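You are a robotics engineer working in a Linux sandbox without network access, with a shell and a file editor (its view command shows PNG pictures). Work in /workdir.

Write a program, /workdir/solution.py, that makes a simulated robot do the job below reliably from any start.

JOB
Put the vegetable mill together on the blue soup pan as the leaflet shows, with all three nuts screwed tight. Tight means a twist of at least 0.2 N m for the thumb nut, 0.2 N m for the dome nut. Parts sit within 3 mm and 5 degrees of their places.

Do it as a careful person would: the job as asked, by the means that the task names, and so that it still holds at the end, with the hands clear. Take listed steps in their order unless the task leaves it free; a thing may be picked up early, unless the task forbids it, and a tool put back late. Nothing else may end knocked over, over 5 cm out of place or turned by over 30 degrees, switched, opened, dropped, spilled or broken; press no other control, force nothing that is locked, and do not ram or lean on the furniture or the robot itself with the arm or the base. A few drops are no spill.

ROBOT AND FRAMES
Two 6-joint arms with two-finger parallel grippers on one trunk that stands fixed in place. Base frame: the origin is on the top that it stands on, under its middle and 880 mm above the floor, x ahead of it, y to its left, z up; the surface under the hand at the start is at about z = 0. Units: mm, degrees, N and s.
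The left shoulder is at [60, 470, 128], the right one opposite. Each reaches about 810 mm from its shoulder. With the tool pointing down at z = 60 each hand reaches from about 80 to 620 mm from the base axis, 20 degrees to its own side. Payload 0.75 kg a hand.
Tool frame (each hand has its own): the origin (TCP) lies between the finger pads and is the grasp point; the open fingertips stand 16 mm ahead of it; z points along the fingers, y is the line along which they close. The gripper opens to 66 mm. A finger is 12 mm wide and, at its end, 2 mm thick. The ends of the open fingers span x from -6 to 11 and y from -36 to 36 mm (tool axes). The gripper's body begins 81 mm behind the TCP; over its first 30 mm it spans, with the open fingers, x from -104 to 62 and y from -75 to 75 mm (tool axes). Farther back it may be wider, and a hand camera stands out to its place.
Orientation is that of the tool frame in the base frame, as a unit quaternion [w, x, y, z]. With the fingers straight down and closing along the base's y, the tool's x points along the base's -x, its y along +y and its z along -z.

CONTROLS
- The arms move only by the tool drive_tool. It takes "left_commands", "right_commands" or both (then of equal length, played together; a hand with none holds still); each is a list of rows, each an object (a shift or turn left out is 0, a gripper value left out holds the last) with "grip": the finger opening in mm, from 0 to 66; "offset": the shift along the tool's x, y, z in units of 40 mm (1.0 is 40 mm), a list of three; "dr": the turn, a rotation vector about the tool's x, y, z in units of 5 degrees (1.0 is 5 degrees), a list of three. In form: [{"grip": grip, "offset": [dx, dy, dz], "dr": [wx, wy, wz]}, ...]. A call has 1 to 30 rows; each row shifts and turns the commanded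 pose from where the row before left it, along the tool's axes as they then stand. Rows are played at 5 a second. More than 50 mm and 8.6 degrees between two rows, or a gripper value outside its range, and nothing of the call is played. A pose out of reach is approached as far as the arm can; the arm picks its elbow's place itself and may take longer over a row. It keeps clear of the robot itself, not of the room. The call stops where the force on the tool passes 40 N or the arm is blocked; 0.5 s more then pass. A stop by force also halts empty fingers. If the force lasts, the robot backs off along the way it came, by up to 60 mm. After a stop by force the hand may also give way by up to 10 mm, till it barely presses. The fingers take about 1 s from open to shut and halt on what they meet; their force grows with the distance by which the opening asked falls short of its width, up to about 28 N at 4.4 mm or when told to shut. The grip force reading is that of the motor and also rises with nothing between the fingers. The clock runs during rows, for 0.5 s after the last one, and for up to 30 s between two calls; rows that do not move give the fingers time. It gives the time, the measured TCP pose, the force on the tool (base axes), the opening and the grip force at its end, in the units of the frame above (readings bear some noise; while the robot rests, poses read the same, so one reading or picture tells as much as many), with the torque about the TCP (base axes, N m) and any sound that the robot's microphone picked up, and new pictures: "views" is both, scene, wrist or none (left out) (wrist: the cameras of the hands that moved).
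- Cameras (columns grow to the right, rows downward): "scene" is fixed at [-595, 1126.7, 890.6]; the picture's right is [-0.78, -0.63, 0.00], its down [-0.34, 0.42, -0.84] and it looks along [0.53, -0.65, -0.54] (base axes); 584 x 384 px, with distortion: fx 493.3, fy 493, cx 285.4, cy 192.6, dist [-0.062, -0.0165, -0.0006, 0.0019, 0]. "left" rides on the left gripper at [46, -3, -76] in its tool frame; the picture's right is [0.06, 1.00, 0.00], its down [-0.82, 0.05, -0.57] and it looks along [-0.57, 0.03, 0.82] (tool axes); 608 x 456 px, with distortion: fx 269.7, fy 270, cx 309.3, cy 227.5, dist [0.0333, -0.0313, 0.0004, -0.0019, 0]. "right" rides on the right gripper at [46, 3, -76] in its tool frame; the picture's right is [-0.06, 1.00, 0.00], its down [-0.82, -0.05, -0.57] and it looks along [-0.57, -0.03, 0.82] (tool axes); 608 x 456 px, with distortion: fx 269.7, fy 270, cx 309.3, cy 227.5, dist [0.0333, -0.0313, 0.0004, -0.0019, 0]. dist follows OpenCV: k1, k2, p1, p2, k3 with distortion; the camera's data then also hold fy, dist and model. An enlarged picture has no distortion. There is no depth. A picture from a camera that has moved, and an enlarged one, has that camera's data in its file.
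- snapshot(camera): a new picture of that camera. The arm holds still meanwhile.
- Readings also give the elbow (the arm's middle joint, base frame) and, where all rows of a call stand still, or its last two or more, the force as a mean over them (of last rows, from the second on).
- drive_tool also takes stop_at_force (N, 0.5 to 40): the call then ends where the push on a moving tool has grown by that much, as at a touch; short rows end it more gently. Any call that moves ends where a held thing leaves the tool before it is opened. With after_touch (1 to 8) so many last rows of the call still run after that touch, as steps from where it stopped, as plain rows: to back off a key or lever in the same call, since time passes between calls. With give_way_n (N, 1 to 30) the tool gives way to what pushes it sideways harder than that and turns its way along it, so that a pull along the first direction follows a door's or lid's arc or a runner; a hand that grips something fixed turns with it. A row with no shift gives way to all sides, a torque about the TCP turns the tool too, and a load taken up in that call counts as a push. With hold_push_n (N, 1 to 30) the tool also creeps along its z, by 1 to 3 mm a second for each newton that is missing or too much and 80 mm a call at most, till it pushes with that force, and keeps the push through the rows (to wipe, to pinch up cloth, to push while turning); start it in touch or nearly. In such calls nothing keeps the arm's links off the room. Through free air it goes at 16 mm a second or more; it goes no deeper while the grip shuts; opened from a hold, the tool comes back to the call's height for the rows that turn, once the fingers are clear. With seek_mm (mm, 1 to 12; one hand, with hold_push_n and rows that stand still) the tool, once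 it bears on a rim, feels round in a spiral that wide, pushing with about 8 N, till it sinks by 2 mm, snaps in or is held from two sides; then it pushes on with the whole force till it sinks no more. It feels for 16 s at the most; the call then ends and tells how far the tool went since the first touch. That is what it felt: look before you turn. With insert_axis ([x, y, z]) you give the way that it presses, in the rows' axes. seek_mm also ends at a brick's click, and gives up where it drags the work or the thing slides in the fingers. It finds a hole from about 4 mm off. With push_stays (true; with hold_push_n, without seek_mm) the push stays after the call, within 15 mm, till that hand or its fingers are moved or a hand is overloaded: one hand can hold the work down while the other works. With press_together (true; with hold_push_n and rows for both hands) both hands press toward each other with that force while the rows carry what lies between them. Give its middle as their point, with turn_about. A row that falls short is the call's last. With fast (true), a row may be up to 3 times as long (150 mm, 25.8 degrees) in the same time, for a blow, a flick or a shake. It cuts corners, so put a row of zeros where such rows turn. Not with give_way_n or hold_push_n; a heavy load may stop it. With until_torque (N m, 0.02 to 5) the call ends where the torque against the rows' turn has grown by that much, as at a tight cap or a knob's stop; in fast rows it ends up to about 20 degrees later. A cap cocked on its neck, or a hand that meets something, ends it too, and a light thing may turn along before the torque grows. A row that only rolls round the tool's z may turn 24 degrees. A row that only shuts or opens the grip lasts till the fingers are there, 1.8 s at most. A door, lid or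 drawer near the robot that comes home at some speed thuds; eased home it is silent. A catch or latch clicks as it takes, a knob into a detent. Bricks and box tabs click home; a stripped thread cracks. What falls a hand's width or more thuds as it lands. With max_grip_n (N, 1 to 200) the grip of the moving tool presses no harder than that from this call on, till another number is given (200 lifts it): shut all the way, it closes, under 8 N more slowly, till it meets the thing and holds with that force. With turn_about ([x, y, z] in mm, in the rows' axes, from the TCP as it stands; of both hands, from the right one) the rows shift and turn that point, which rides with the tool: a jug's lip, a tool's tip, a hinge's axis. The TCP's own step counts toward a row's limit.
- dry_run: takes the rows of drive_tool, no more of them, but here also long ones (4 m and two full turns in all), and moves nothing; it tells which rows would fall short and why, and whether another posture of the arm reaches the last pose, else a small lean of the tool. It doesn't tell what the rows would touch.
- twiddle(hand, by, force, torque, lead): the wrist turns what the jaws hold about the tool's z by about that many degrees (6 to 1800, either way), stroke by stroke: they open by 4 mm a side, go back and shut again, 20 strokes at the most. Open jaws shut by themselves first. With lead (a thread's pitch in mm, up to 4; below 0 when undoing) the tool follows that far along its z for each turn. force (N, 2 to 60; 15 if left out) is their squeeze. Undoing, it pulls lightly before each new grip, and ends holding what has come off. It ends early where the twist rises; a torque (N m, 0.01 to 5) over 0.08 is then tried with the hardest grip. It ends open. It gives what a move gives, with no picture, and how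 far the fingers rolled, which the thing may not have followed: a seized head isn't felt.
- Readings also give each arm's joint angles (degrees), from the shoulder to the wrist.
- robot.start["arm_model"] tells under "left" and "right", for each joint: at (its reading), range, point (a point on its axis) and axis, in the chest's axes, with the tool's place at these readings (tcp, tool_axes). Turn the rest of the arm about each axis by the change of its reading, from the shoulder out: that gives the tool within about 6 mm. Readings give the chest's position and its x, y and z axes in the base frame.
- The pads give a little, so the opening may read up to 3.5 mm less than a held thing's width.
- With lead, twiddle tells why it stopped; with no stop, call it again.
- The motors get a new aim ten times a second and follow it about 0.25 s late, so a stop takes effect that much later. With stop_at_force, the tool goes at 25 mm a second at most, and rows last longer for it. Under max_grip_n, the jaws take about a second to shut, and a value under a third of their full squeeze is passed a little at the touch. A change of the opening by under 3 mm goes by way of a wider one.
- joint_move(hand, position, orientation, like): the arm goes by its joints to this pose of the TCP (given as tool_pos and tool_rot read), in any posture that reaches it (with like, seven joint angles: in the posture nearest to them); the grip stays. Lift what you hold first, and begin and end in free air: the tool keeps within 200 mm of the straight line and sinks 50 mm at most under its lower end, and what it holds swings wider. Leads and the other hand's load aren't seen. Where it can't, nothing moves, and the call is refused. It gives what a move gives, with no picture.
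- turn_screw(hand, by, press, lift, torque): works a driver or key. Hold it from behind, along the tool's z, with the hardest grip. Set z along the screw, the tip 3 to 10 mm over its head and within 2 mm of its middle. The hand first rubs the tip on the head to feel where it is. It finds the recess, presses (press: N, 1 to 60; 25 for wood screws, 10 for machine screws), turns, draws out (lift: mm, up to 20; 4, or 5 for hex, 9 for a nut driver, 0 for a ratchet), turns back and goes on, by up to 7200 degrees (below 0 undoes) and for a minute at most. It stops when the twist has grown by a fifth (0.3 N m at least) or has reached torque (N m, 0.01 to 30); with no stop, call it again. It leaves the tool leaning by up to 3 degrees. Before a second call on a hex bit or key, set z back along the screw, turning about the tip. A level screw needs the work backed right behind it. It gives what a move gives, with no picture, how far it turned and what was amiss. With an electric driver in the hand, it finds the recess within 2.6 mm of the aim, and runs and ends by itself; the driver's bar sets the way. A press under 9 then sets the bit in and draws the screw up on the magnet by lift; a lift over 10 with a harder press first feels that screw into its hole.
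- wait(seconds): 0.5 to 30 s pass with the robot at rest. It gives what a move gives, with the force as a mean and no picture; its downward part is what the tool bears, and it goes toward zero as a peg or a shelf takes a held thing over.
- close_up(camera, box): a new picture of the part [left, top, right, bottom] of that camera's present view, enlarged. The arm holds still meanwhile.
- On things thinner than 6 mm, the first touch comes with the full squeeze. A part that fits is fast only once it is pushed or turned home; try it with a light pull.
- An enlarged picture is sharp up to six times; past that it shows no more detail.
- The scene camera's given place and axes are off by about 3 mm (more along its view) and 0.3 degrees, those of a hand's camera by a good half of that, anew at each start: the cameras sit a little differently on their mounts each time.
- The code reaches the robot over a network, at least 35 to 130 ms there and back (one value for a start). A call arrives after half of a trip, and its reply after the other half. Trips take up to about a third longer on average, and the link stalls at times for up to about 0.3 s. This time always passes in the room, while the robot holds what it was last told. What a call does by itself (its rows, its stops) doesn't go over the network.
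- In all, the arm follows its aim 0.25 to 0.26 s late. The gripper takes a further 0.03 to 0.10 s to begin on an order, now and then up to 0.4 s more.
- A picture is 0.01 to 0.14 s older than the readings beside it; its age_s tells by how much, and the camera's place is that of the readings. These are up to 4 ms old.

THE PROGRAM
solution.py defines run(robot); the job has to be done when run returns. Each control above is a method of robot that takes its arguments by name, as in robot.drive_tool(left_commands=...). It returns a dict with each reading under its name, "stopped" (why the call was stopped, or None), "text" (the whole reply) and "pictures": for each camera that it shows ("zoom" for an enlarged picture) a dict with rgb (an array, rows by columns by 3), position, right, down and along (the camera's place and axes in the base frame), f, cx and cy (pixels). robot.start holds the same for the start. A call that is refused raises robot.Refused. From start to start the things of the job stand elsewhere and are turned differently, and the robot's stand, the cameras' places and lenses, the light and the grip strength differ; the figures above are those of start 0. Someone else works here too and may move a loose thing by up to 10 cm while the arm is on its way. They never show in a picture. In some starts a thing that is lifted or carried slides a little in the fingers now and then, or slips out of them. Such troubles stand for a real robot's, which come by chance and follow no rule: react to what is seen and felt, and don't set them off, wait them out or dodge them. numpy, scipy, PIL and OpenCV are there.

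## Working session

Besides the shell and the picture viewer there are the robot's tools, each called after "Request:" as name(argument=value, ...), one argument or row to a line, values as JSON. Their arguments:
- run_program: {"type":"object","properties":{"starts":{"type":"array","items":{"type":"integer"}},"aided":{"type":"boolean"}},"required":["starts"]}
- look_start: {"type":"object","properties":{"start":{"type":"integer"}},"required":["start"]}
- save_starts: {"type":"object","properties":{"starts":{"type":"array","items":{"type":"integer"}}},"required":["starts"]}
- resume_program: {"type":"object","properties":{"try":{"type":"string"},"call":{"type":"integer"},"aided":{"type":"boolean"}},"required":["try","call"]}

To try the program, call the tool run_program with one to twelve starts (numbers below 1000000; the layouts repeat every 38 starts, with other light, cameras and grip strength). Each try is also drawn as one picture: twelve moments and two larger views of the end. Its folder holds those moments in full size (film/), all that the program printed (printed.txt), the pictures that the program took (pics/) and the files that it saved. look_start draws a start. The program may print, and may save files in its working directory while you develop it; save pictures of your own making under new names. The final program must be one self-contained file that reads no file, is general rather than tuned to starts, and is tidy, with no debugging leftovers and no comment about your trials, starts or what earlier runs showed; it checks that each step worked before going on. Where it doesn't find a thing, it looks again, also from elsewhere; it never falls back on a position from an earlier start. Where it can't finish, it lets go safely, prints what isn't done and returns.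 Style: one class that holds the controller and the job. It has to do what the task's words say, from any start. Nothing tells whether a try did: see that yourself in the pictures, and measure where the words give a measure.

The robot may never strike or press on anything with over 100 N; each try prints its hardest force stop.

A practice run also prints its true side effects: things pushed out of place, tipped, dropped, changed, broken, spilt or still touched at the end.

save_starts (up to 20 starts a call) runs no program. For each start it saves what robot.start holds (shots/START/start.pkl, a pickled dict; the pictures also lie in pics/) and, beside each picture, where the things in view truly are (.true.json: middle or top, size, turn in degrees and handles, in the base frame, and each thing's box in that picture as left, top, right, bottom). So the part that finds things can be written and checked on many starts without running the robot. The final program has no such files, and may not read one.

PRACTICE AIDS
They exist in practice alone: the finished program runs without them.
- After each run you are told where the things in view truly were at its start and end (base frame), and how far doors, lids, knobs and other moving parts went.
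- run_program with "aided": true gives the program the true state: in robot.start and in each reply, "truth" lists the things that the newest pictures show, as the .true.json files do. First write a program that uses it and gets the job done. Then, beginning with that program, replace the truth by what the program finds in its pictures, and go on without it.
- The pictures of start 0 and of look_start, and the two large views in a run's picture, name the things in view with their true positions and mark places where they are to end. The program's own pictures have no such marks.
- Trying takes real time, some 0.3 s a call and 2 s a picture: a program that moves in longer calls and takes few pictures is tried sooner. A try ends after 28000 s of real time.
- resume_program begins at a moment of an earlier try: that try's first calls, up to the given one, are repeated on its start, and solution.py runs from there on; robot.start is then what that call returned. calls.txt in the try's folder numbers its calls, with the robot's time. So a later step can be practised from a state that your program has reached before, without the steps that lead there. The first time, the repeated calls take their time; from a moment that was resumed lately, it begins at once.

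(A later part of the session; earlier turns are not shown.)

```bash
cd /workdir; cat src/d_control.py; cat src/c2_parts.py
```

```text
# ---------------------------------------------------------------- the robot

# An arm's unknown errors: joint zeros, the place and tilt of its base, sag under its weight, play that changes
# as it moves, and the place and tilt of its camera.
PLAY = rad([.08, .1, .1, .15, .15, .15])
ARM_ERRORS = np.r_[[.04] * 6, [6] * 3, [.004] * 3, [.008] * 4, PLAY, [1.7] * 3, [.003] * 3]
USUAL_SAG = rad([0, .15, .5, .2])
FITS, FITS_WELL = .45, .6


class Mill:
    """The controller and the job. Whatever goes wrong in a step raises RuntimeError, and the step is tried anew."""

    def __init__(self, robot):
        self.robot, self.rng = robot, np.random.default_rng(0)
        self.things, self.lost, self.hints, self.done, self.setbacks, self.pan_home = {}, {}, {}, [], 0, None
        self.nuts = {name: SimpleNamespace(snug=False, idle=[.06], steps=0, proofs=0) for name in (*NUTS, 'dome')}
        sizes = {**{hand: len(ARM_ERRORS) for hand in SHOULDER}, **{name: 6 for name in SHAPES}}
        self.slots = dict(zip(sizes, np.split(np.arange(sum(sizes.values())), np.cumsum(list(sizes.values())))))
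        self.state = np.zeros(sum(sizes.values()))
        self.covariance = np.zeros((len(self.state),) * 2)
        self.arms = {}
        for hand in SHOULDER:
            tool, slots, picture = read_pose(robot.start, hand), self.slots[hand], robot.start['pictures'][hand]
            self.arms[hand] = SimpleNamespace(
                command=tool, joints=inverse(hand, tool), lag=np.zeros(6), in_step=True, parked=False, post=None,
                way_out=0, wide=66, views=0, view=view_of(picture, hand, 66), mount=inv(tool) @ camera_pose(picture))
            self.state[slots[12:16]], self.covariance[slots, slots] = USUAL_SAG, ARM_ERRORS ** 2
        self.take_readings(robot.start)

    # ------------------------------------------------------------ driving the soft joints

    def call(self, control, **arguments):
        try:
            reply = getattr(self.robot, control)(**arguments)
        except self.robot.Refused as refusal:
            raise RuntimeError(f'{control} was refused') from refusal
        if 'left_tool_pos' in reply:
            self.take_readings(reply)
        return reply

    def take_readings(self, reply):
        for hand, arm in self.arms.items():
            tool = read_pose(reply, hand)
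            self.note_joints(hand, inverse(hand, tool))
            force, torque = np.array(reply[hand + '_contact_force']), np.array(reply[hand + '_torque'])
            wrench = np.r_[force / 1000, torque - np.cross(tool[:3, 2] * HAND_LENGTH, force / 1000)]
            arm.felt_lag = np.clip(-jacobian(hand, arm.joints).T @ wrench / JOINT_STIFFNESS, -JOINT_STICTION, JOINT_STICTION)
            arm.opening, arm.push, arm.twist = reply[hand + '_opening'], force[2], -torque @ tool[:3, 2]

    def drive(self, hand, rows, **options):
        """Play rows. Tells whether the stop that was asked for came; any other stop is a trouble."""
        arm = self.arms[hand]
        for first in range(0, len(rows), 30):
            reply = self.call('drive_tool', **{hand + '_commands': rows[first:first + 30]}, **options)
            if reply['stopped'] or 'out of reach' in reply['text']:
                arm.command, arm.lag, arm.in_step = forward(hand, arm.joints), arm.felt_lag, False
                if 'torque grew' in str(reply['stopped']):
                    return True
                raise RuntimeError(reply['stopped'] or f'the {hand} hand fell short')
        return False

    def command(self, hand, path, **options):
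        """Lead the commanded pose through these postures, keeping book of how far each joint trails it."""
        arm, rows = self.arms[hand], []
        last, lag, before = inverse(hand, arm.command), arm.lag, arm.joints
        sag = last - before - lag
        for joints in np.clip(path, JOINT_MIN, JOINT_MAX):
            whole = gap(arm.command, forward(hand, joints))
            count = int(np.ceil(max(1e-6, norm(whole[:3]) / 44, deg(norm(whole[3:])) / 7.5)))
            for posture in np.linspace(last, joints, count + 1)[1:]:
                change, arm.command = gap(arm.command, forward(hand, posture)), forward(hand, posture)
                rows.append({'offset': (change[:3] / 40).tolist(), 'dr': (deg(change[3:]) / 5).tolist()})
            lag, last = np.clip(lag + joints - last, -JOINT_STICTION, JOINT_STICTION), joints
        self.drive(hand, rows, **options)
        stuck = np.clip(last - sag - arm.joints, -JOINT_STICTION, JOINT_STICTION)
        arm.lag = np.where(np.abs(arm.joints - before) > rad(.3), lag, stuck)

    def follow(self, hand, path, **options):
        """Make the joints themselves pass these postures: the command runs ahead of them by sag and stiction."""
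        arm, commands = self.arms[hand], []
        lag, aim = arm.lag, arm.joints
        sag = inverse(hand, arm.command) - aim - lag
        for joints in path:
            way = np.sign(joints - aim) * (np.abs(joints - aim) > rad(.04))
            lag = np.where(way, way * np.maximum(lag * way, .85 * JOINT_STICTION), lag)
            aim = np.where(way, joints, aim)
            commands.append(aim + sag + lag)
        arm.parked = False
        self.command(hand, commands, **options)

    def glide(self, hand, tool, pace=12, **options):
        """Go straight to a true pose of the tool."""
        start = forward(hand, self.arms[hand].joints)
        change = gap(start, within_reach(hand, self.reading_for(hand, tool)))
        count = int(max(1, np.ceil(norm(change[:3]) / pace), np.ceil(deg(norm(change[3:])) / 4)))
        path = [inverse(hand, start @ step(change * share)) for share in np.linspace(0, 1, count + 1)[1:]]
        if np.abs(np.diff([self.arms[hand].joints, *path], axis=0)).max() > 1:
            raise RuntimeError(f'the {hand} wrist would flip')
        self.follow(hand, path, **options)

    def settle(self, hand, tool, within=.7):
        """The joints stick and slip, so each move ends a little off; try again, asking a little less each time."""
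        for most in within * np.linspace(1, 2.2, 7):
            now = self.tool(hand)
            if self.arms[hand].push > 18 and now[2, 3] > tool[2, 3]:
                tool = lifted(tool, now[2, 3] - tool[2, 3] + 2)
            miss = now[:3, 3] - tool[:3, 3]
            if norm(miss[:2]) < most and abs(miss[2]) < min(2 * most, within + 1) and deg(norm(gap(now, tool)[3:])) < most:
                break
            self.glide(hand, tool)

    def relax(self, hand):
        """Take the pull off the joints, so that they do not creep on."""
        self.command(hand, [inverse(hand, self.arms[hand].command) - self.arms[hand].lag])

    def keep_post(self, hand):
        """Bring a waiting hand back if it has crept away."""
        arm = self.arms[hand]
        if arm.post is not None:
            if norm(gap(self.tool(hand), arm.post)[:3]) > 3:
                self.glide(hand, arm.post)
            self.relax(hand)

    def nudge(self, hand, shift):
        """Shift the command alone: in touch, this presses or eases."""
        joints = inverse(hand, self.arms[hand].command)
        self.command(hand, [joints + np.linalg.solve(jacobian(hand, joints), np.r_[shift, 0, 0, 0])])

    def bear_down(self, hand, force):
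        """Shift the command so that the tool, held fast, presses down with that much more force."""
        arm = self.arms[hand]
        if force:
            give = jacobian(hand, arm.joints)[2] / 1000 * force / JOINT_STIFFNESS
            self.command(hand, [inverse(hand, arm.command) - give])

    def roll(self, hand, angle, pace=22, rest=0, **options):
        """Turn the last joint alone by that many degrees; clockwise, seen from the wrist, above 0."""
        arm, count = self.arms[hand], max(1, int(np.ceil(abs(angle) / pace)))
        arm.command = arm.command @ upright(yaw=angle)
        return self.drive(hand, [{'dr': [0, 0, float(angle / count / 5)]}] * count + [{}] * rest, **options)

    def wrist_angle(self, hand):
        return deg(inverse(hand, self.arms[hand].command)[5])

    def grip(self, hand, opening):
        self.drive(hand, [{'grip': opening}, {}])

    def bring_in_step(self, hand):
        """After a stop the commanded pose is known only roughly; a move by the joints sets it anew."""
        arm = self.arms[hand]
        if not arm.in_step:
            turn = np.roll(Rotation.from_matrix(arm.command[:3, :3]).as_quat(), 1)
            self.call('joint_move', hand=hand, position=arm.command[:3, 3].tolist(), orientation=turn.tolist())
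            arm.lag, arm.in_step = arm.felt_lag, True

    # ------------------------------------------------------------ where everything is

    def note_joints(self, hand, joints):
        """A moving arm forgets its play, and a resting one creeps on toward its command."""
        arm, slots = self.arms[hand], self.slots[hand][16:22]
        way = np.abs(joints - arm.joints).sum()
        kept = np.exp(-way / .6 - min(.08, 8 * way))
        self.state[slots] *= kept
        self.covariance[slots] *= kept
        self.covariance[:, slots] *= kept
        self.covariance[slots, slots] += (1 - kept ** 2) * (PLAY * (3 if self.load(hand) == 'bowl' else 1)) ** 2
        arm.lag = np.clip(arm.lag + arm.joints - joints, -JOINT_STICTION, JOINT_STICTION)
        arm.joints, arm.levers = joints, jacobian(hand, joints)[2, 1:5]

    def tool(self, hand, joints=None, state=None):
        """The true pose of the tool at a reading of the joints."""
        arm, errors = self.arms[hand], (self.state if state is None else state)[self.slots[hand]]
        levers = arm.levers if joints is None else jacobian(hand, joints)[2, 1:5]
        joints = (arm.joints if joints is None else joints) + errors[:6] + errors[16:22]
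        joints[1:5] -= errors[12:16] * levers / [500, 300, 200, 200]
        return frame(SHOULDER[hand]) @ step(errors[6:12]) @ frame(-SHOULDER[hand]) @ forward(hand, joints)

    def reading_for(self, hand, tool):
        reading = tool
        for _ in range(5):
            reading = reading @ inv(self.tool(hand, inverse(hand, reading))) @ tool
        return reading

    def eye(self, hand, state=None):
        state = self.state if state is None else state
        return self.tool(hand, state=state) @ self.arms[hand].mount @ step(state[self.slots[hand][22:]])

    def pose(self, name, state=None):
        state = self.state if state is None else state
        if name is None:
            return np.eye(4)
        if name in SHOULDER:
            return self.tool(name, state=state)
        thing = self.things[name]
        return self.pose(thing.on, state) @ thing.pose @ step(state[self.slots[name]])

    def pose_in(self, base, name):
        return inv(self.pose(base)) @ self.pose(name)

    def bearers(self, name):
        """The thing, what it rides on, and so on."""
        return [] if name is None else [name] if name in SHOULDER else [name] + self.bearers(self.things[name].on)

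    def holder(self, name):
        return self.things[name].on if name in self.things and self.things[name].on in SHOULDER else None

    def put(self, name, on, pose, doubt):
        """Enter a thing anew, at this pose in the base frame, as riding on a part, on a hand or on nothing."""
        slots = self.slots[name]
        self.things[name] = SimpleNamespace(on=on, pose=inv(self.pose(on)) @ pose)
        self.state[slots] = self.covariance[slots] = self.covariance[:, slots] = 0
        self.loosen(name, doubt)

    def loosen(self, name, doubt):
        self.covariance[self.slots[name], self.slots[name]] += doubt ** 2

    def moved(self, name, change):
        """Note that a thing was moved by this change, given in the base frame."""
        thing = self.things[name]
        base = self.pose(thing.on)
        self.things[name] = SimpleNamespace(on=thing.on, pose=inv(base) @ change @ base @ thing.pose)

    def turned(self, name, angle, doubt, lead=0):
        """Note that a part was turned clockwise by about that angle."""
        pose = self.pose(name)
        self.moved(name, pose @ upright(z=-lead * angle / 360, yaw=-angle) @ inv(pose))
        self.loosen(name, spread(.3, .5, .5, doubt))

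    def forget(self, name):
        self.lost[name], self.hints[name] = self.pose(name), self.pose(name)[:3, 3]
        self.done = [each for each in self.done if each != name]
        del self.things[name]

    def beliefs(self):
        return self.state.copy(), self.covariance.copy(), dict(self.things)

    def believe(self, beliefs):
        self.state, self.covariance, self.things = map(copy.copy, beliefs)

    def sighting(self, hand, name):
        """The thing's pose in the camera's axes, and how that changes with the filter's state."""
        def seen(state):
            return inv(self.eye(hand, state)) @ self.pose(name, state)
        pose, slopes = seen(self.state), np.zeros((6, len(self.state)))
        for slot in np.unique(np.concatenate([self.slots[each] for each in self.bearers(name) + [hand]])):
            change = inv(pose) @ seen(self.state + 1e-5 * (np.arange(len(self.state)) == slot))
            slopes[:, slot] = 1e5 * np.r_[change[:3, 3], change[2, 1], change[0, 2], change[1, 0]]
        return pose, slopes

    def learn(self, slopes, information, vector):
        shared = self.covariance @ slopes.T
        gain = shared @ inv(np.eye(6) + information @ slopes @ shared)
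        self.state = self.state + gain @ vector
        covariance = self.covariance - gain @ information @ shared.T
        self.covariance = (covariance + covariance.T) / 2

# ---------------------------------------------------------------- the leaflet's steps, grasps and surroundings

def pinches(height, x=0, yaws=range(0, 360, 15), cost=0):
    """Grasps with the fingertips at this point of a part, from above or leaning, each with its cost."""
    return [(cost + abs(lean) / 20, frame((x, 0, height + abs(lean) / 9), rz(rad(yaw)) @ ry(rad(lean))) @ backed(DOWN, 9))
            for yaw in yaws for lean in (0, 15, -15, 30, -30)]


def on_wall(radius, z, slope, costs):
    """Grasps of a round wall of that slope; costs tells where around it."""
    return [(cost, upright(yaw=angle) @ frame((radius, 0, z), ry(rad(slope)) @ rz(side * np.pi / 2)) @ DOWN)
            for angle, cost in costs.items() for side in BOTH]


def plumb(hand, point, roll):
    """The tool pointing down at a point, with its last joint at that angle."""
    return upright(*point, deg(np.arctan2(*(point - SHOULDER[hand])[1::-1])) - roll) @ DOWN


def part(on, height, grasps, width, opening, entry, period=15, rest=0, places=(0,), play=(3, 5, 5), firm=(1.5, 2)):
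    """A step of the leaflet. The part's seats lie on another part, at that height and every period degrees round.
    It begins to engage at entry above them and slides down to rest; play (mm, tilt, yaw) is how far off it may sit,
    and firm (mm, tilt) how well the seat fixes its height and tilt."""
    return SimpleNamespace(on=on, seats=[upright(x, 0, height, yaw) for x in places for yaw in range(0, 360, period)],
                           grasps=grasps, width=width, opening=opening, entry=entry, rest=rest, firm=firm,
                           play=(*play[:2], max(play[2], 8 * (period == 15))))


BOWL_SIDES = {-65: 0, -115: 0, -45: 2, -135: 2, 90: 4, 70: 5, 110: 5, 45: 7, 135: 7}
PARTS = {
    'bowl': part('pan', 73, on_wall(86.4, 52.8, 30.4, BOWL_SIDES), 2.5, 30, 14, period=180, play=(4, 3, 4), firm=(.15, .1)),
    'disc': part('bowl', 3, pinches(12), 21, 40, 10, play=(3, 3, 0), firm=(.2, .2)),
    'paddle': part('disc', 5, pinches(61), 10, 36, 14, firm=(.3, 2)),
    'spring': part('paddle', 25, pinches(28), 18, 40, 75, play=(4, 8, 0), firm=(.3, 3)),
    'bar': part('bowl', 74, pinches(3.5, yaws=(0, 180)) + pinches(7.5, yaws=(0, 180), cost=3), 25, 46, 34, period=180, firm=(.4, .3)),
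    **{name: part('bowl', 82, pinches(12.5), 25, 44, 12, rest=7, places=(STUD, -STUD), play=(3, 12, 0)) for name in NUTS},
    'crank': part('paddle', 77.5, pinches(10, 17, (0, 180)) + pinches(33, KNOB, cost=8), 20.5, 42, 23, period=360, play=(3, 11, 15)),
    'dome': part('paddle', 88.5, pinches(12.5), 25, 44, 12, rest=7, play=(3, 12, 0)),
}
BESIDE_HUB = pinches(4, 50, (0, 180)) + pinches(4, -50, (0, 180))
# The tool reaching in from the side, with a finger on either side of the crank's knob; from the paddle's foot.
STRADDLES = [((skew / 15) ** 2 + (12 - dip) / 8 + short,
              frame((KNOB, 0, 110), rz(rad(180 + skew)) @ ry(rad(dip - 90))) @ backed(DOWN, 3 + short) @ upright(yaw=180))
             for short in (0, 6) for skew in sorted(range(-24, 25, 6), key=abs) for dip in (12, 4)]
STROKE, TIGHT = 160, .2

# Things to keep clear of: the robot's own mast and arm bases and, from the board's middle, the room that is left
# to the appliances behind it and at the counter's end.
ROBOT = np.vstack([circle(48, z) for z in (10, 35, 60)] + [circle(30, z, 10) for z in (85, 110)]
                  + [circle(20, z, 8, x=-.33 * (z - 85)) for z in range(130, 560, 25)]
                  + [circle(100, z, 24) + (*shoulder[:2], 0) for shoulder in SHOULDER.values() for z in (10, 60)])
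APPLIANCES = np.vstack([dots(185, range(-500, 800, 25), z) for z in (20, 50, 80, 110)]
                       + [dots((215, 255), range(-20, 190, 20), z) for z in (140, 170, 200, 225)]
                       + [dots(range(-20, 140, 25), 835, z) for z in range(60, 340, 30)])
ALL_WAYS = np.array([way / norm(way) for way in np.array(list(np.ndindex(3, 3, 3))) - 1. if way.any()])


def within_reach(hand, tool):
    wrist = to_wrist(hand, tool)
    return frame(wrist * (min(1, 603 / norm(wrist)) - 1)) @ tool


def clearance(hand, tool, blocks, cloud, keen=1):
    """The room between an arm and a cloud of points. Room at the fingers counts keen times."""
    near = carry(inv(tool), cloud[norm(cloud - tool[:3, 3], axis=1) < 330])
    rooms = [(near @ block[:, :3].T - block[:, 3]).max(1).min(initial=99) * (keen if i < 2 else 1)
             for i, block in enumerate(blocks)]
    elbow, high = elbow_at(hand, inverse(hand, tool)), cloud[cloud[:, 2] > 100]
    for end, radius in ((backed(tool, HAND_LENGTH)[:3, 3], 36), (SHOULDER[hand], 45)):
        along = np.clip((high - elbow) @ (end - elbow) / norm(end - elbow) ** 2, 0, 1)
        rooms.append(norm(high - elbow - np.outer(along, end - elbow), axis=1).min() - radius)
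    return min(rooms)


def way_round(start, finish, free, draw):
    """A chain of postures from start to finish, found by growing trees of free ways from both toward drawn ones."""
    def grow(tree, target):
        way = min(tree, key=lambda way: norm((way[-1] - target) * LEVERS))
        tree.append(way + list(takewhile(free, through([way[-1], target], 20)))[-1:])
        return tree[-1]

    trees = [[start]], [[finish]]
    for turn in range(400):
        one = grow(trees[turn % 2], draw())
        other = grow(trees[1 - turn % 2], one[-1])
        if np.allclose(one[-1], other[-1]):
            rest, chain = through((one + other[::-1])[::1 - 2 * (turn % 2)], 40), [start]
            while rest:
                far = next((i for i in range(len(rest) - 1, 0, -1) if all(map(free, through([chain[-1], rest[i]], 20)))), 0)
                chain, rest = chain + [rest[far]], rest[far + 1:]
            return chain
    return None


def cheapest(options):
    return min(options, key=lambda option: option[0])
```

```bash
cd /workdir; cat src/f_planning.py; cat src/b_shapes.py
```

```text
    # ------------------------------------------------------------ keeping clear

    def load(self, hand):
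        return next((name for name, thing in self.things.items() if thing.on == hand), None)

    def cloud(self, name):
        return carry(self.pose(name), SHAPES[name].cloud)

    def obstacles(self, *but):
        """Points on everything that stands on the counter."""
        clouds = [ROBOT] + [self.cloud(name) for name in self.things if name not in but and not self.holder(name)]
        if 'board' in self.things:
            clouds.append(APPLIANCES + self.pose('board')[:3, 3])
            clouds += [carry(self.beside_board(), SHAPES['leaflet'].cloud)] * ('leaflet' not in self.things)
        return np.vstack(clouds)

    def arm_cloud(self, hand):
        tool, load = self.tool(hand), self.load(hand)
        chain = [backed(tool, 110)[:3, 3], backed(tool, HAND_LENGTH)[:3, 3], elbow_at(hand, self.arms[hand].joints)]
        links = [np.linspace(a, b, 10)[:, None] + 35 * ALL_WAYS for a, b in zip(chain, chain[1:])]
        body = [dots((-25, 25), range(-75, 76, 25), -95), dots(range(-104, 65, 21), (-14, 14), -85),
                *(dots(0, (-40, 40), z) for z in range(-70, 20, 20))]
        return np.vstack([*np.vstack(links), carry(tool, np.vstack(body)), *([self.cloud(load)] if load else [])])

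    def gauge(self, hand):
        """A function that gives the free room round an arm and its load at a posture, and where the tool is then."""
        load, blocks = self.load(hand), gripper(self.arms[hand].opening)
        cloud = np.vstack([self.obstacles(), self.arm_cloud(OTHER[hand])])
        lowest = np.r_[dots(0, (-35, 35), 16), dots((-104, 64), (-30, 30), -81), dots((-60, 60), (-60, 60), -220)]
        if load:
            points, ways = carry(self.pose_in(hand, load), SHAPES[load].cloud), ALL_WAYS @ self.pose_in(hand, load)[:3, :3].T
            blocks, lowest = blocks + [np.c_[ways, (points @ ways.T).max(0)]], np.r_[lowest, points]

        def room(joints):
            tool = self.tool(hand, joints)
            return min(clearance(hand, tool, blocks, cloud), carry(tool, lowest)[:, 2].min() - 20), tool[:3, 3]
        return room

    def route(self, hand, goal):
        """Postures that lead to a true pose of the tool: over what is in the way, by as little as is safe, or round it."""
        start, finish = self.arms[hand].joints, inverse(hand, within_reach(hand, self.reading_for(hand, goal)))
        room = self.gauge(hand)
        ends = [room(start), room(finish)]

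        def free(joints):
            spare, place = room(joints)
            return spare >= min(margin, *(least - 4 + .15 * norm(place - end) for least, end in ends))

        def nearby():
            joints = np.clip((start, finish)[self.rng.integers(2)] + self.rng.normal(size=6) * .3, JOINT_MIN, JOINT_MAX)
            return np.clip(raised(hand, joints, self.rng.uniform(100, 400)), JOINT_MIN + .1, JOINT_MAX - .1)

        for margin in (25 + 3 * self.setbacks, 15):
            for height in (0, *np.arange(min(end[2] for _, end in ends) + 25, 430, 25)):
                postures = [start, raised(hand, start, height), raised(hand, finish, height), finish]
                if all(map(free, through(postures, 20)[::-1])):
                    return postures
            if postures := way_round(start, finish, free, nearby):
                return postures
        raise RuntimeError(f'the {hand} hand has no free way')

    def travel(self, hand, goal):
        if not self.arms[OTHER[hand]].parked and self.arms[OTHER[hand]].post is None:
            self.park(OTHER[hand])
        self.withdraw(hand)
        self.follow(hand, through(self.route(hand, goal), 30 if self.load(hand) else 40))

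    def park(self, hand):
        self.withdraw(hand)
        self.follow(hand, through(self.route(hand, frame(SHOULDER[hand] * (3, .85, 2.55)) @ DOWN), 40))
        self.arms[hand].parked = True

    def withdraw(self, hand):
        """Leave the work the way the hand came in: upward with a part, else backward with open fingers."""
        arm = self.arms[hand]
        if arm.way_out and self.load(hand):
            self.glide(hand, lifted(self.tool(hand), arm.way_out), 8)
        elif arm.way_out:
            self.grip(hand, arm.wide)
            self.glide(hand, backed(self.tool(hand), arm.way_out))
        arm.way_out, arm.post = 0, None
        self.bring_in_step(hand)

    # ------------------------------------------------------------ searching

    def viewpoint(self, hands, points, weights):
        """The hand and pose from which most of these points can be seen, and how well each."""
        options, cloud = [], self.obstacles()
        safe = 'leaflet' in self.things and all(arm.views >= 3 for arm in self.arms.values())
        for hand in hands:
            arm = self.arms[hand]
            free = np.pad(self.clear_of_fingers(arm.view)[1:-1, 1:-1] > .5, 1).astype(np.uint8)
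            free = np.minimum(cv2.distanceTransform(free, cv2.DIST_L2, 3) / 35, 1)
            for x, y, z, yaw, lean in self.rng.uniform((90, -380, 230 if safe else 320, -180, -10),
                                                       (420, 490, 320, 180, 20), (900, 5)):
                tool = frame((x, y, z), rz(rad(yaw)) @ ry(rad(lean))) @ DOWN
                if strain(hand, tool) < 1:
                    local = carry(inv(tool @ arm.mount), points)
                    columns, rows = pixels(arm.view, local).astype(int).clip(0, arm.view.size - 1).T
                    seen = free[rows, columns] * (local[:, 2] > 20) * np.clip(2.2 - norm(local, axis=1) / 300, 0, 1)
                    effort = 1 + .04 * np.abs(inverse(hand, tool) - arm.joints).sum() + .2 * arm.parked
                    options.append((weights @ seen / effort, effort, hand, tool, seen))
        best = (0, None)
        for most, effort, hand, tool, seen in sorted(options, key=lambda option: -option[0])[:150]:
            if most > best[0] and clearance(hand, tool, gripper(66), cloud) > 35:
                seen = seen * ~self.screened(points, (tool @ self.arms[hand].mount)[:3, 3])
                best = max(best, (weights @ seen / effort, (hand, tool, seen)), key=lambda option: option[0])
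        if best[1] is None:
            raise RuntimeError('there is no place to look from')
        return best[1]

    def view_more(self, points, weights, hands=SHOULDER):
        """Go where most is to be seen. Gives the hand, and lowers the weights of what it sees."""
        hand, tool, seen = self.viewpoint([hand for hand in hands if not self.load(hand)], points, weights)
        self.withdraw(hand)
        self.grip(hand, 66)
        self.travel(hand, tool)
        weights *= 1 - .8 * seen
        return hand

    def find(self, *names, views=14):
        """Look from one place after another until these things are found and both arms know their errors."""
        points = dots(range(-30, 520, 25), range(-460, 800, 25), 22)
        unseen, hinted = np.ones(len(points)), {}
        for _ in range(views):
            wanted = [name for name in names if name not in self.things]
            novices = [hand for hand, arm in self.arms.items() if arm.views < 3]
            if not wanted and not novices:
                return
            hints = {name: self.hints[name] for name in wanted if name in self.hints}
            hints.update({name: self.pose(name)[:3, 3] for name in self.things if novices and not wanted})
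            for name, place in hints.items():
                if name not in hinted or norm(place - hinted[name]) > 30:
                    hinted[name] = place
                    unseen += 6 * np.exp(-(norm(points[:, :2] - place[:2], axis=1) / 90) ** 2)
            unseen *= self.on_counter(points)
            hand = self.view_more(points, unseen, novices if novices and len(wanted) < 3 else SHOULDER)
            self.survey(hand)

    def inspect(self, name, *places, views=2):
        """Look at a thing and at the bowl from wherever these places on the thing show best."""
        points = carry(self.pose(name), np.vstack(places))
        weights = np.ones(len(points))
        for _ in range(views):
            self.look(self.view_more(points, weights), 'bowl', name, closely=carry(self.pose('bowl'), (0, 0, 20)))

    def need(self, *names):
        self.find(*names)
        for name in names:
            if name not in self.things:
                raise RuntimeError(f'the {name} was not found')

    # ------------------------------------------------------------ choosing hands and grasps

    def effort(self, hand, tools, blocks=(), cloud=None):
        """What it costs a hand to pass these true poses of the tool; infinite where it cannot."""
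        if any(norm(to_wrist(hand, tool)) > 625 for tool in tools):
            return np.inf
        error = inv(self.tool(hand, inverse(hand, tools[0]))) @ tools[0]
        cost = max(strain(hand, tool @ error) for tool in tools) + (inverse(hand, tools[0])[5] / 4) ** 2
        if cost < np.inf and blocks:
            room = min(clearance(hand, tool, blocks, cloud, keen=3) for tool in tools)
            return np.inf if room < 3 else cost + (max(0, 22 - room) / 6) ** 2
        return cost

    def under_tips(self, tool):
        """The room between the fingertips and the counter or the board."""
        tips = carry(tool, (0, 0, 16))
        return tips[2] - self.footing(tips)[0]

    def best_way(self, name, seats, grasps, opening, entry, origin=None):
        """The cheapest way to bring a thing, from where it is or from origin, to one of these poses, each given with a
        cost of its own. Gives (cost, hand, grasp, pose)."""
        best, cloud, blocks, costs = (np.inf, None, None, None), self.obstacles(name), gripper(opening), {}
        least = min([bias for bias, _ in seats], default=0)

        def cost(hand, tool, height):
            key = hand, height, (tool.round(2) + 0.).tobytes()
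            if key not in costs:
                costs[key] = self.effort(hand, [tool, lifted(tool, height), backed(tool, 22)], blocks, cloud)
            return costs[key]

        if origin is None and self.holder(name):
            starts = [(-least, self.holder(name), self.pose_in(name, self.holder(name)))]
        else:
            origin = self.pose(name) if origin is None else origin
            starts = [(bias - least + self.setbacks * self.rng.random() + cost(hand, origin @ grasp, 18), hand, grasp)
                      for hand in SHOULDER for bias, grasp in grasps if self.under_tips(origin @ grasp) > -1.5]
        for price, hand, grasp in sorted(starts, key=lambda start: start[0]):
            for bias, seat in seats:
                if price + bias < best[0]:
                    best = cheapest([best, (price + bias + cost(hand, seat @ grasp, entry + 8), hand, grasp, seat)])
        return best

    def turner(self, nut):
        """The cost and the hand for turning a nut that stands at this point."""
        return cheapest([(self.effort(hand, [plumb(hand, nut + (0, 0, z), 0) for z in (22, 34)]), hand)
                         for hand in SHOULDER])

    def knob_hold(self, axle, yaws, cloud):
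        """The best way for the second hand to hold the crank at one of these yaws, as (cost, hand, yaw, grasp)."""
        hand, blocks, best = OTHER[self.turner(axle + (0, 0, 95))[1]], gripper(50), (np.inf, None, 0, None)
        for (bias, grasp), yaw in product(STRADDLES, yaws):
            if bias < best[0]:
                tool = upright(*axle, yaw) @ grasp
                best = cheapest([best, (bias + self.effort(hand, [tool, backed(tool, 50)], blocks, cloud), hand, yaw, grasp)])
        return best

    def ease_of(self, bowl):
        """What it would cost to turn the nuts and to hold the crank, with some reach to spare, with the bowl in this
        pose, and to have its handle over the other parts."""
        cost = sum(self.turner(carry(bowl, point))[0] for point in ((STUD, 0, 89), (-STUD, 0, 89), (0, 0, 103)))
        if cost < np.inf:
            cloud = np.vstack([self.obstacles(*PARTS), carry(bowl, SHAPES['bowl'].cloud)])
            cost += self.knob_hold(bowl[:3, 3] + (3, 7 * np.sign(bowl[1, 3]), 8), range(0, 360, 15), cloud)[0]
        ways = [norm((self.pose(name)[:3, 3] - carry(bowl, (0, -170, 0)))[:2]) for name in PARTS if name in self.things]
        return cost + sum(max(0, 130 - way) / 30 for way in ways[1:])

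    def seats(self, name):
        """The poses in which a part may be put on the mill, each with what it costs later on."""
        seats = [self.pose(PARTS[name].on) @ seat for seat in PARTS[name].seats]
        if name == 'bowl':
            return [(min(self.ease_of(seat), 50), seat) for seat in seats]
        if name == 'paddle':
            yaw = self.knob_hold(seats[0][:3, 3], range(0, 360, 10), self.obstacles('paddle'))[2]
            return [(min(2, abs(wrapped(yaw_of(seat) - yaw)) / 10), seat) for seat in seats]
        taken = [self.pose(nut)[:3, 3] for nut in NUTS if name in NUTS and nut in self.done]
        return [(0, seat) for seat in seats if all(norm(seat[:3, 3] - place) > STUD for place in taken)]

    def room_at(self, name, poses):
        """How far a thing would be from all others in each of these poses."""
        tree = KDTree(self.obstacles(name))
        return [tree.query(carry(pose, SHAPES[name].cloud))[0].min() for pose in poses]

    def free_places(self, name):
        """Poses in which a part can stand on the counter, each with a cost: it should be near both hands and alone."""
        places = np.array([point for point in dots(range(60, 400, 30), range(-240, 700, 30), 0)
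                           if self.footing(point) == (0, 0)])
        rooms = KDTree(self.obstacles(name)[:, :2]).query(places[:, :2])[0]
        costs = (np.maximum(0, 120 - rooms) / 25 + norm(places - self.pose(name)[:3, 3], axis=1) / 300
                 + sum(np.maximum(0, norm(places - SHOULDER[hand], axis=1) - 560) / 25 for hand in SHOULDER))
        options = [(costs[i], upright(*places[i], yaw)) for i in [i for i in np.argsort(costs) if rooms[i] > 35][:24]
                   for yaw in range(0, 360, 30)]
        return [option for option, room in zip(options, self.room_at(name, [pose for _, pose in options])) if room > 18]

    def next_move(self, name):
        """How to move a part next, as (hand, grasp, base, pose): onto its seat, or, where one hand can hardly do that,
        onto a free place on the counter."""
        part, seats = PARTS[name], self.seats(name)
        hold, detour = (part.grasps, part.opening), 50 if name in ('bowl', 'paddle') or self.holder(name) else 4
        cost, hand, grasp, seat = self.best_way(name, seats, *hold, part.entry + part.rest)
        best, places = (cost, hand, grasp, part.on, seat), self.free_places(name) if cost > detour else []
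        for tries in range(30):
            first, hand, grasp, place = self.best_way(name, places, *hold, 10)
            if first + detour + tries >= best[0]:
                break
            second = self.best_way(name, seats, *hold, part.entry + part.rest, place)[0]
            best = cheapest([best, (first + detour + second, hand, grasp, None, place)])
            places = [(bias, other) for bias, other in places if norm(other[:3, 3] - place[:3, 3]) > 1
                      or len(part.seats) < 3 and other is not place]
        if best[1] is None:
            raise RuntimeError(f'no hand can move the {name}')
        return *best[1:4], inv(self.pose(best[3])) @ best[4]
# ---------------------------------------------------------------- shapes
# An edge is an array of points with their tangents. A tube (end, radius, end, radius, samples) shows two edges
# that depend on the eye. Skins (cone bands) and blocks (convex, as planes) hide what lies behind them.

def curve(points):
    tangents = points[2:] - points[:-2]
    return np.c_[points[1:-1], tangents / norm(tangents, axis=1, keepdims=True)]


def ring(radius, z, count, x=0, span=(0, 360), flute=0, rise=0):
    share = (np.arange(-1, count + 1) + .5) / count
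    angle = rad(span[0] + share * (span[1] - span[0]))
    radius = radius - flute * np.cos(12 * angle)
    return curve(np.c_[x + radius * np.cos(angle), radius * np.sin(angle), z + rise * share])


def line(a, b, count):
    return curve(np.linspace(a, b, count + 2))


def oblong(x0, x1, y0, y1, z, along_x, along_y, corner=0):
    return np.vstack([line((x0 + corner, y, z), (x1 - corner, y, z), along_x) for y in (y0, y1)]
                     + [line((x, y0 + corner, z), (x, y1 - corner, z), along_y) for x in (x0, x1)])


def post(r0, z0, r1, z1, count, x=0):
    return (x, 0, z0), r0, (x, 0, z1), r1, count


def flanks(eye, a, ra, b, rb, count):
    a, b = np.array(a, float), np.array(b, float)
    axis = (b - a) / norm(b - a)
    height = (eye - a) @ axis
    out = eye - a - height * axis
    cosine = (ra + (rb - ra) * height / norm(b - a)) / (norm(out) + 1e-6)
    if abs(cosine) > .95:
        return np.zeros((0, 6))
    sides = [(cosine * out + s * np.sqrt(1 - cosine ** 2) * np.cross(axis, out)) / norm(out) for s in (1, -1)]
    return np.vstack([line(a + ra * side, b + rb * side, count) for side in sides])


def lathe(*profile, x=0):
    return [(x, *a, b[0], b[1] + 1e-3) for a, b in zip(profile, profile[1:])]


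def box(x0, x1, y0, y1, z0, z1, shrink=.3):
    return np.c_[np.r_[-np.eye(3), np.eye(3)], np.array([-x0, -y0, -z0, x1, y1, z1]) - shrink]


def hull(points, grow=0):
    planes = ConvexHull(points).equations
    return np.c_[planes[:, :3], grow - planes[:, 3]]


def shape(edges, tubes=(), skins=(), blocks=(), filling=()):
    """A thing's model; its cloud is a thin set of points on it for keeping clear of it."""
    edges = np.vstack(edges)
    cloud = np.vstack([edges, *filling, *(flanks(np.array([900, 700, 0.]), *tube) for tube in tubes)])[:, :3]
    cloud = cloud[np.unique(np.floor(cloud / 6), axis=0, return_index=True)[1]]
    return SimpleNamespace(edges=edges, tubes=tubes, skins=np.array(skins, float), blocks=blocks, cloud=cloud)


def hidden(points, eye, model):
    """Which points the model hides from the eye."""
    distance = norm(eye - points, axis=1, keepdims=True)
    ray = (eye - points) / distance
    points, result = points + ray, np.zeros(len(points), bool)
    with np.errstate(all='ignore'):
        if len(model.skins):
            centre, r0, z0, r1, z1 = model.skins.T
            x, y, z = points[:, :1] - centre, points[:, 1:2], points[:, 2:] - z0
            radius, growth = r0 + (r1 - r0) / (z1 - z0) * z, (r1 - r0) / (z1 - z0) * ray[:, 2:]
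            a = ray[:, :1] ** 2 + ray[:, 1:2] ** 2 - growth ** 2
            b = x * ray[:, :1] + y * ray[:, 1:2] - radius * growth
            root = np.sqrt(b * b - a * (x * x + y * y - radius ** 2))
            for way in ((root - b) / a, (-root - b) / a):
                share = (z + way * ray[:, 2:]) / (z1 - z0)
                result |= ((way > 0) & (way < distance) & (share >= 0) & (share <= 1)).any(1)
        for planes in model.blocks:
            slope = ray @ planes[:, :3].T
            way = (planes[:, 3] - points @ planes[:, :3].T) / slope
            enter, leave = np.where(slope < 0, way, 0).max(1), np.where(slope >= 0, way, 1e9).min(1)
            result |= np.maximum(enter, 0) < np.minimum(leave, distance[:, 0])
    return result


def fingers(opening):
    """The fingers as the hand's camera sees them, in the tool frame."""
    edges, blocks = [], []
    for side in (1, -1):
        tip = np.array([(7.3, .2, 16.5), (-1.4, 0, 16.5), (-22, 5, -52), (7.3, 2, 16.5), (19, 22, -40),
                        (19, 4, -37), (-22, 24, -55), (-25, 6, -60)])
        root = np.array([(x, y, z) for y in (3.5, 27)
                         for x, z in ((19, -36), (25, -40), (27, -47), (20, -58), (-20, -60), (-20, -75), (10, -75))])
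        tip, root = [(points + [0, opening / 2, 0]) * [1, side, 1] for points in (tip, root)]
        edges += [line(tip[0], tip[1], 6), line(tip[1], tip[2], 24), line(tip[3], .3 * tip[3] + .7 * tip[4], 16)]
        blocks += [hull(tip, 2), hull(root, 1.7)]
    return shape(edges, blocks=blocks)


def gripper(opening):
    """The room that the gripper takes, as blocks in the tool frame."""
    finger = np.array([(x, opening / 2 + y, z) for z, xs, thick in ((16, (-4, 9), 2.5), (-45, (-22, 27), 25),
                                                                    (-81, (-22, 22), 28))
                       for x in xs for y in (0, thick)])
    return [hull(finger), hull(finger * [1, -1, 1]), box(-30, 30, -75, 75, -110, -81), box(30, 64, -14, 14, -97, -73),
            box(-104, -30, -24, 24, -140, -81), box(-35, 35, -35, 35, -235, -110)]


# Each part has its origin at its foot, on its axis; that of the crank is under its square hole.
BOTH = (1, -1)
STUD, KNOB = 108, 66.5
NUTS = ('nut 1', 'nut 2')
PAGE = np.array([[1, 0, 0], [0, .5, -.866], [0, .866, .5]])
SHAPES = {
    'pan': shape(
        [ring(87.8, 85, 120), ring(82.7, 85, 120), ring(83.4, 6, 60)],
        [post(83.2, 10, 86.7, 75, 14)] + [((s * 108.8, -15, 68.6), 4.2, (s * 108.8, 15, 68.6), 4.2, 12) for s in BOTH]
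        + [((s * 90, t * 23, 67.7), 4.2, (s * 106, t * 20, 67.6), 4.2, 6) for s in BOTH for t in BOTH],
        lathe((0, 3), (80.2, 3), (83, 83.5), (87.2, 83.5), (82.2, 0)),
        filling=[ring(85, z, 60) for z in (30, 58)]),
    'bowl': shape(
        [ring(98.1, 70, 120), ring(94.8, 70, 120), ring(49.8, 2.9, 80), ring(61.1, 11.9, 60), ring(92.2, 14.7, 80)]
        + [oblong(x, x + 30, -13.9, 13.9, 74.1, 10, 10) for x in (93, -123)]
        + [ring(2.2, 94, 6, s * STUD) for s in BOTH] + [oblong(-11, 11, -184.4, -113, z, 4, 16, 5) for z in (72.6, 61)],
        [post(2.8, 77, 2.8, 92, 6, s * STUD) for s in BOTH],
        lathe((50.3, 0), (50.3, 2.6), (61.4, 2.6), (61.6, 11.6), (95.1, 69.7), (97.6, 69.7), (64.1, 14.4), (91.7, 14.4))
        + [skin for s in BOTH for skin in lathe((2.6, 73), (2.6, 92), x=s * STUD)],
        [box(x, x + 30, -13.9, 13.9, 70, 74.1) for x in (93, -123)] + [box(-11, 11, -184.4, -113, 61, 72.6)],
        [ring(61 + .587 * (z - 12), z, 60) for z in (26, 41, 56)]),
    'board': shape([oblong(-137.5, 137.5, -125, 125, z, 40, 40, 4) for z in (9, 0)],
                   blocks=[box(-137.3, 137.3, -124.8, 124.8, 0, 8.8)]),
    'leaflet': shape(
        [oblong(-210, 210, 2, 308, 0, 40, 30) @ np.kron(np.eye(2), PAGE.T)],
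        blocks=[hull([PAGE @ (x, y, z) for x in (-209, 209) for y in (1, 296) for z in (-.5, -3)])],
        filling=[line((x, -9, -15), (x, 162, 281), 17) for x in range(-210, 211, 20)]
        + [line((x, 0, 0), (x, 193, 0), 12) for x in (-210, 210)]),
    'disc': shape([ring(60, 3, 100), ring(11.1, 18, 30), ring(4.2, 18, 20)], [post(11.1, 4, 11.1, 17, 6)],
                  lathe((59.5, 0), (59.5, 2.5), (10.8, 2.5), (10.8, 17.5), (0, 17.5))),
    'paddle': shape(
        [ring(10.8, 25.5, 24), ring(5.5, 78.4, 16), ring(2.1, 100.5, 6), ring(56, 3.6, 70, span=(-90, -360), rise=20.8),
         line((0, -12, 22), (0, -56, 3.2), 36), line((12, 0, 24.2), (56, 0, 24.4), 36), oblong(-3.7, 3.7, -3.7, 3.7, 89, 5, 5)]
        + [line((s * 3.7, t * 3.7, 79.5), (s * 3.7, t * 3.7, 89), 4) for s in BOTH for t in BOTH],
        [post(5.5, 27.5, 5.5, 78.4, 16), post(2.9, 90, 2.9, 98, 5)],
        lathe((10.5, 25.2), (5.2, 25.2), (5.2, 78.1), (0, 78.1), (2.5, 89), (2.5, 99), (0, 99)),
        [box(-3.7, 3.7, -3.7, 3.7, 70, 89)]
        + [hull([rz(rad(-90 - angle)) @ point for angle in range(first, first + 46, 15)
                 for point in ((12, 0, 20), (55, 0, 2 + .077 * angle))]) for first in range(0, 270, 45)],
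        [ring(30, 22, 16), ring(4, 0, 4)]),
    'spring': shape([ring(radius, z, count, rise=4.75) for radius, z, count in ((8.35, 35.25, 36), (6.95, 35.25, 30), (8.4, 0, 48))],
                    [post(8.8, 3, 8.8, 36, 10)], lathe((8, 3), (8, 34))),
    'bar': shape([oblong(-122, 122, -12.9, 12.9, z, 40, 5, 7) for z in (7.7, .3)] + [ring(6.1, 8, 24)]
                 + [ring(3.6, 8, 16, s * STUD) for s in BOTH], blocks=[box(-122, 122, -12.9, 12.9, .5, 7.5)]),
    'nut': shape([ring(13, z, 48, flute=.45) for z in (16, 5.1)] + [ring(3.1, 16, 16)],
                 skins=lathe((12.5, 5.1), (12.5, 15.7), (0, 15.7))),
    'crank': shape(
        [oblong(-4, 4, -4, 4, 11.1, 5, 5), ring(7.8, 11.1, 12, KNOB), ring(11.4, 44.2, 16, KNOB), ring(7.1, 50, 14, KNOB)]
        + [line((0, s * 10.5, z), (KNOB, s * 10.5, z), 20) for s in BOTH for z in (11.1, 0)]
        + [ring(10.5, z, 10, x, span) for z in (11.1, 0) for x, span in ((-1.8, (90, 270)), (68, (-90, 90)))],
        [post(7.8, 11.1, 11.4, 30, 8, KNOB), post(11.4, 30, 11.4, 44.2, 4, KNOB)],
        lathe((7.5, 11.1), (11.1, 30), (11.1, 44.2), (6.8, 49.7), (0, 49.7), x=KNOB)
        + [skin for x in (-1.8, 68) for skin in lathe((10.1, 0), (10.1, 10.8), (0, 10.8), x=x)],
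        [box(0, KNOB, -10.5, 10.5, 0, 11.1)]),
    'dome': shape([ring(12.5, .4, 48, flute=.4), ring(12.4, 13.5, 36), ring(11, 17.3, 36)], [post(12.8, 2, 12.8, 12, 5)],
                  lathe((12, .4), (12, 12.5), (10.7, 17), (0, 17)), filling=[ring(4, 20, 4)]),
}
SHAPES['nut 1'] = SHAPES['nut 2'] = SHAPES.pop('nut')
```

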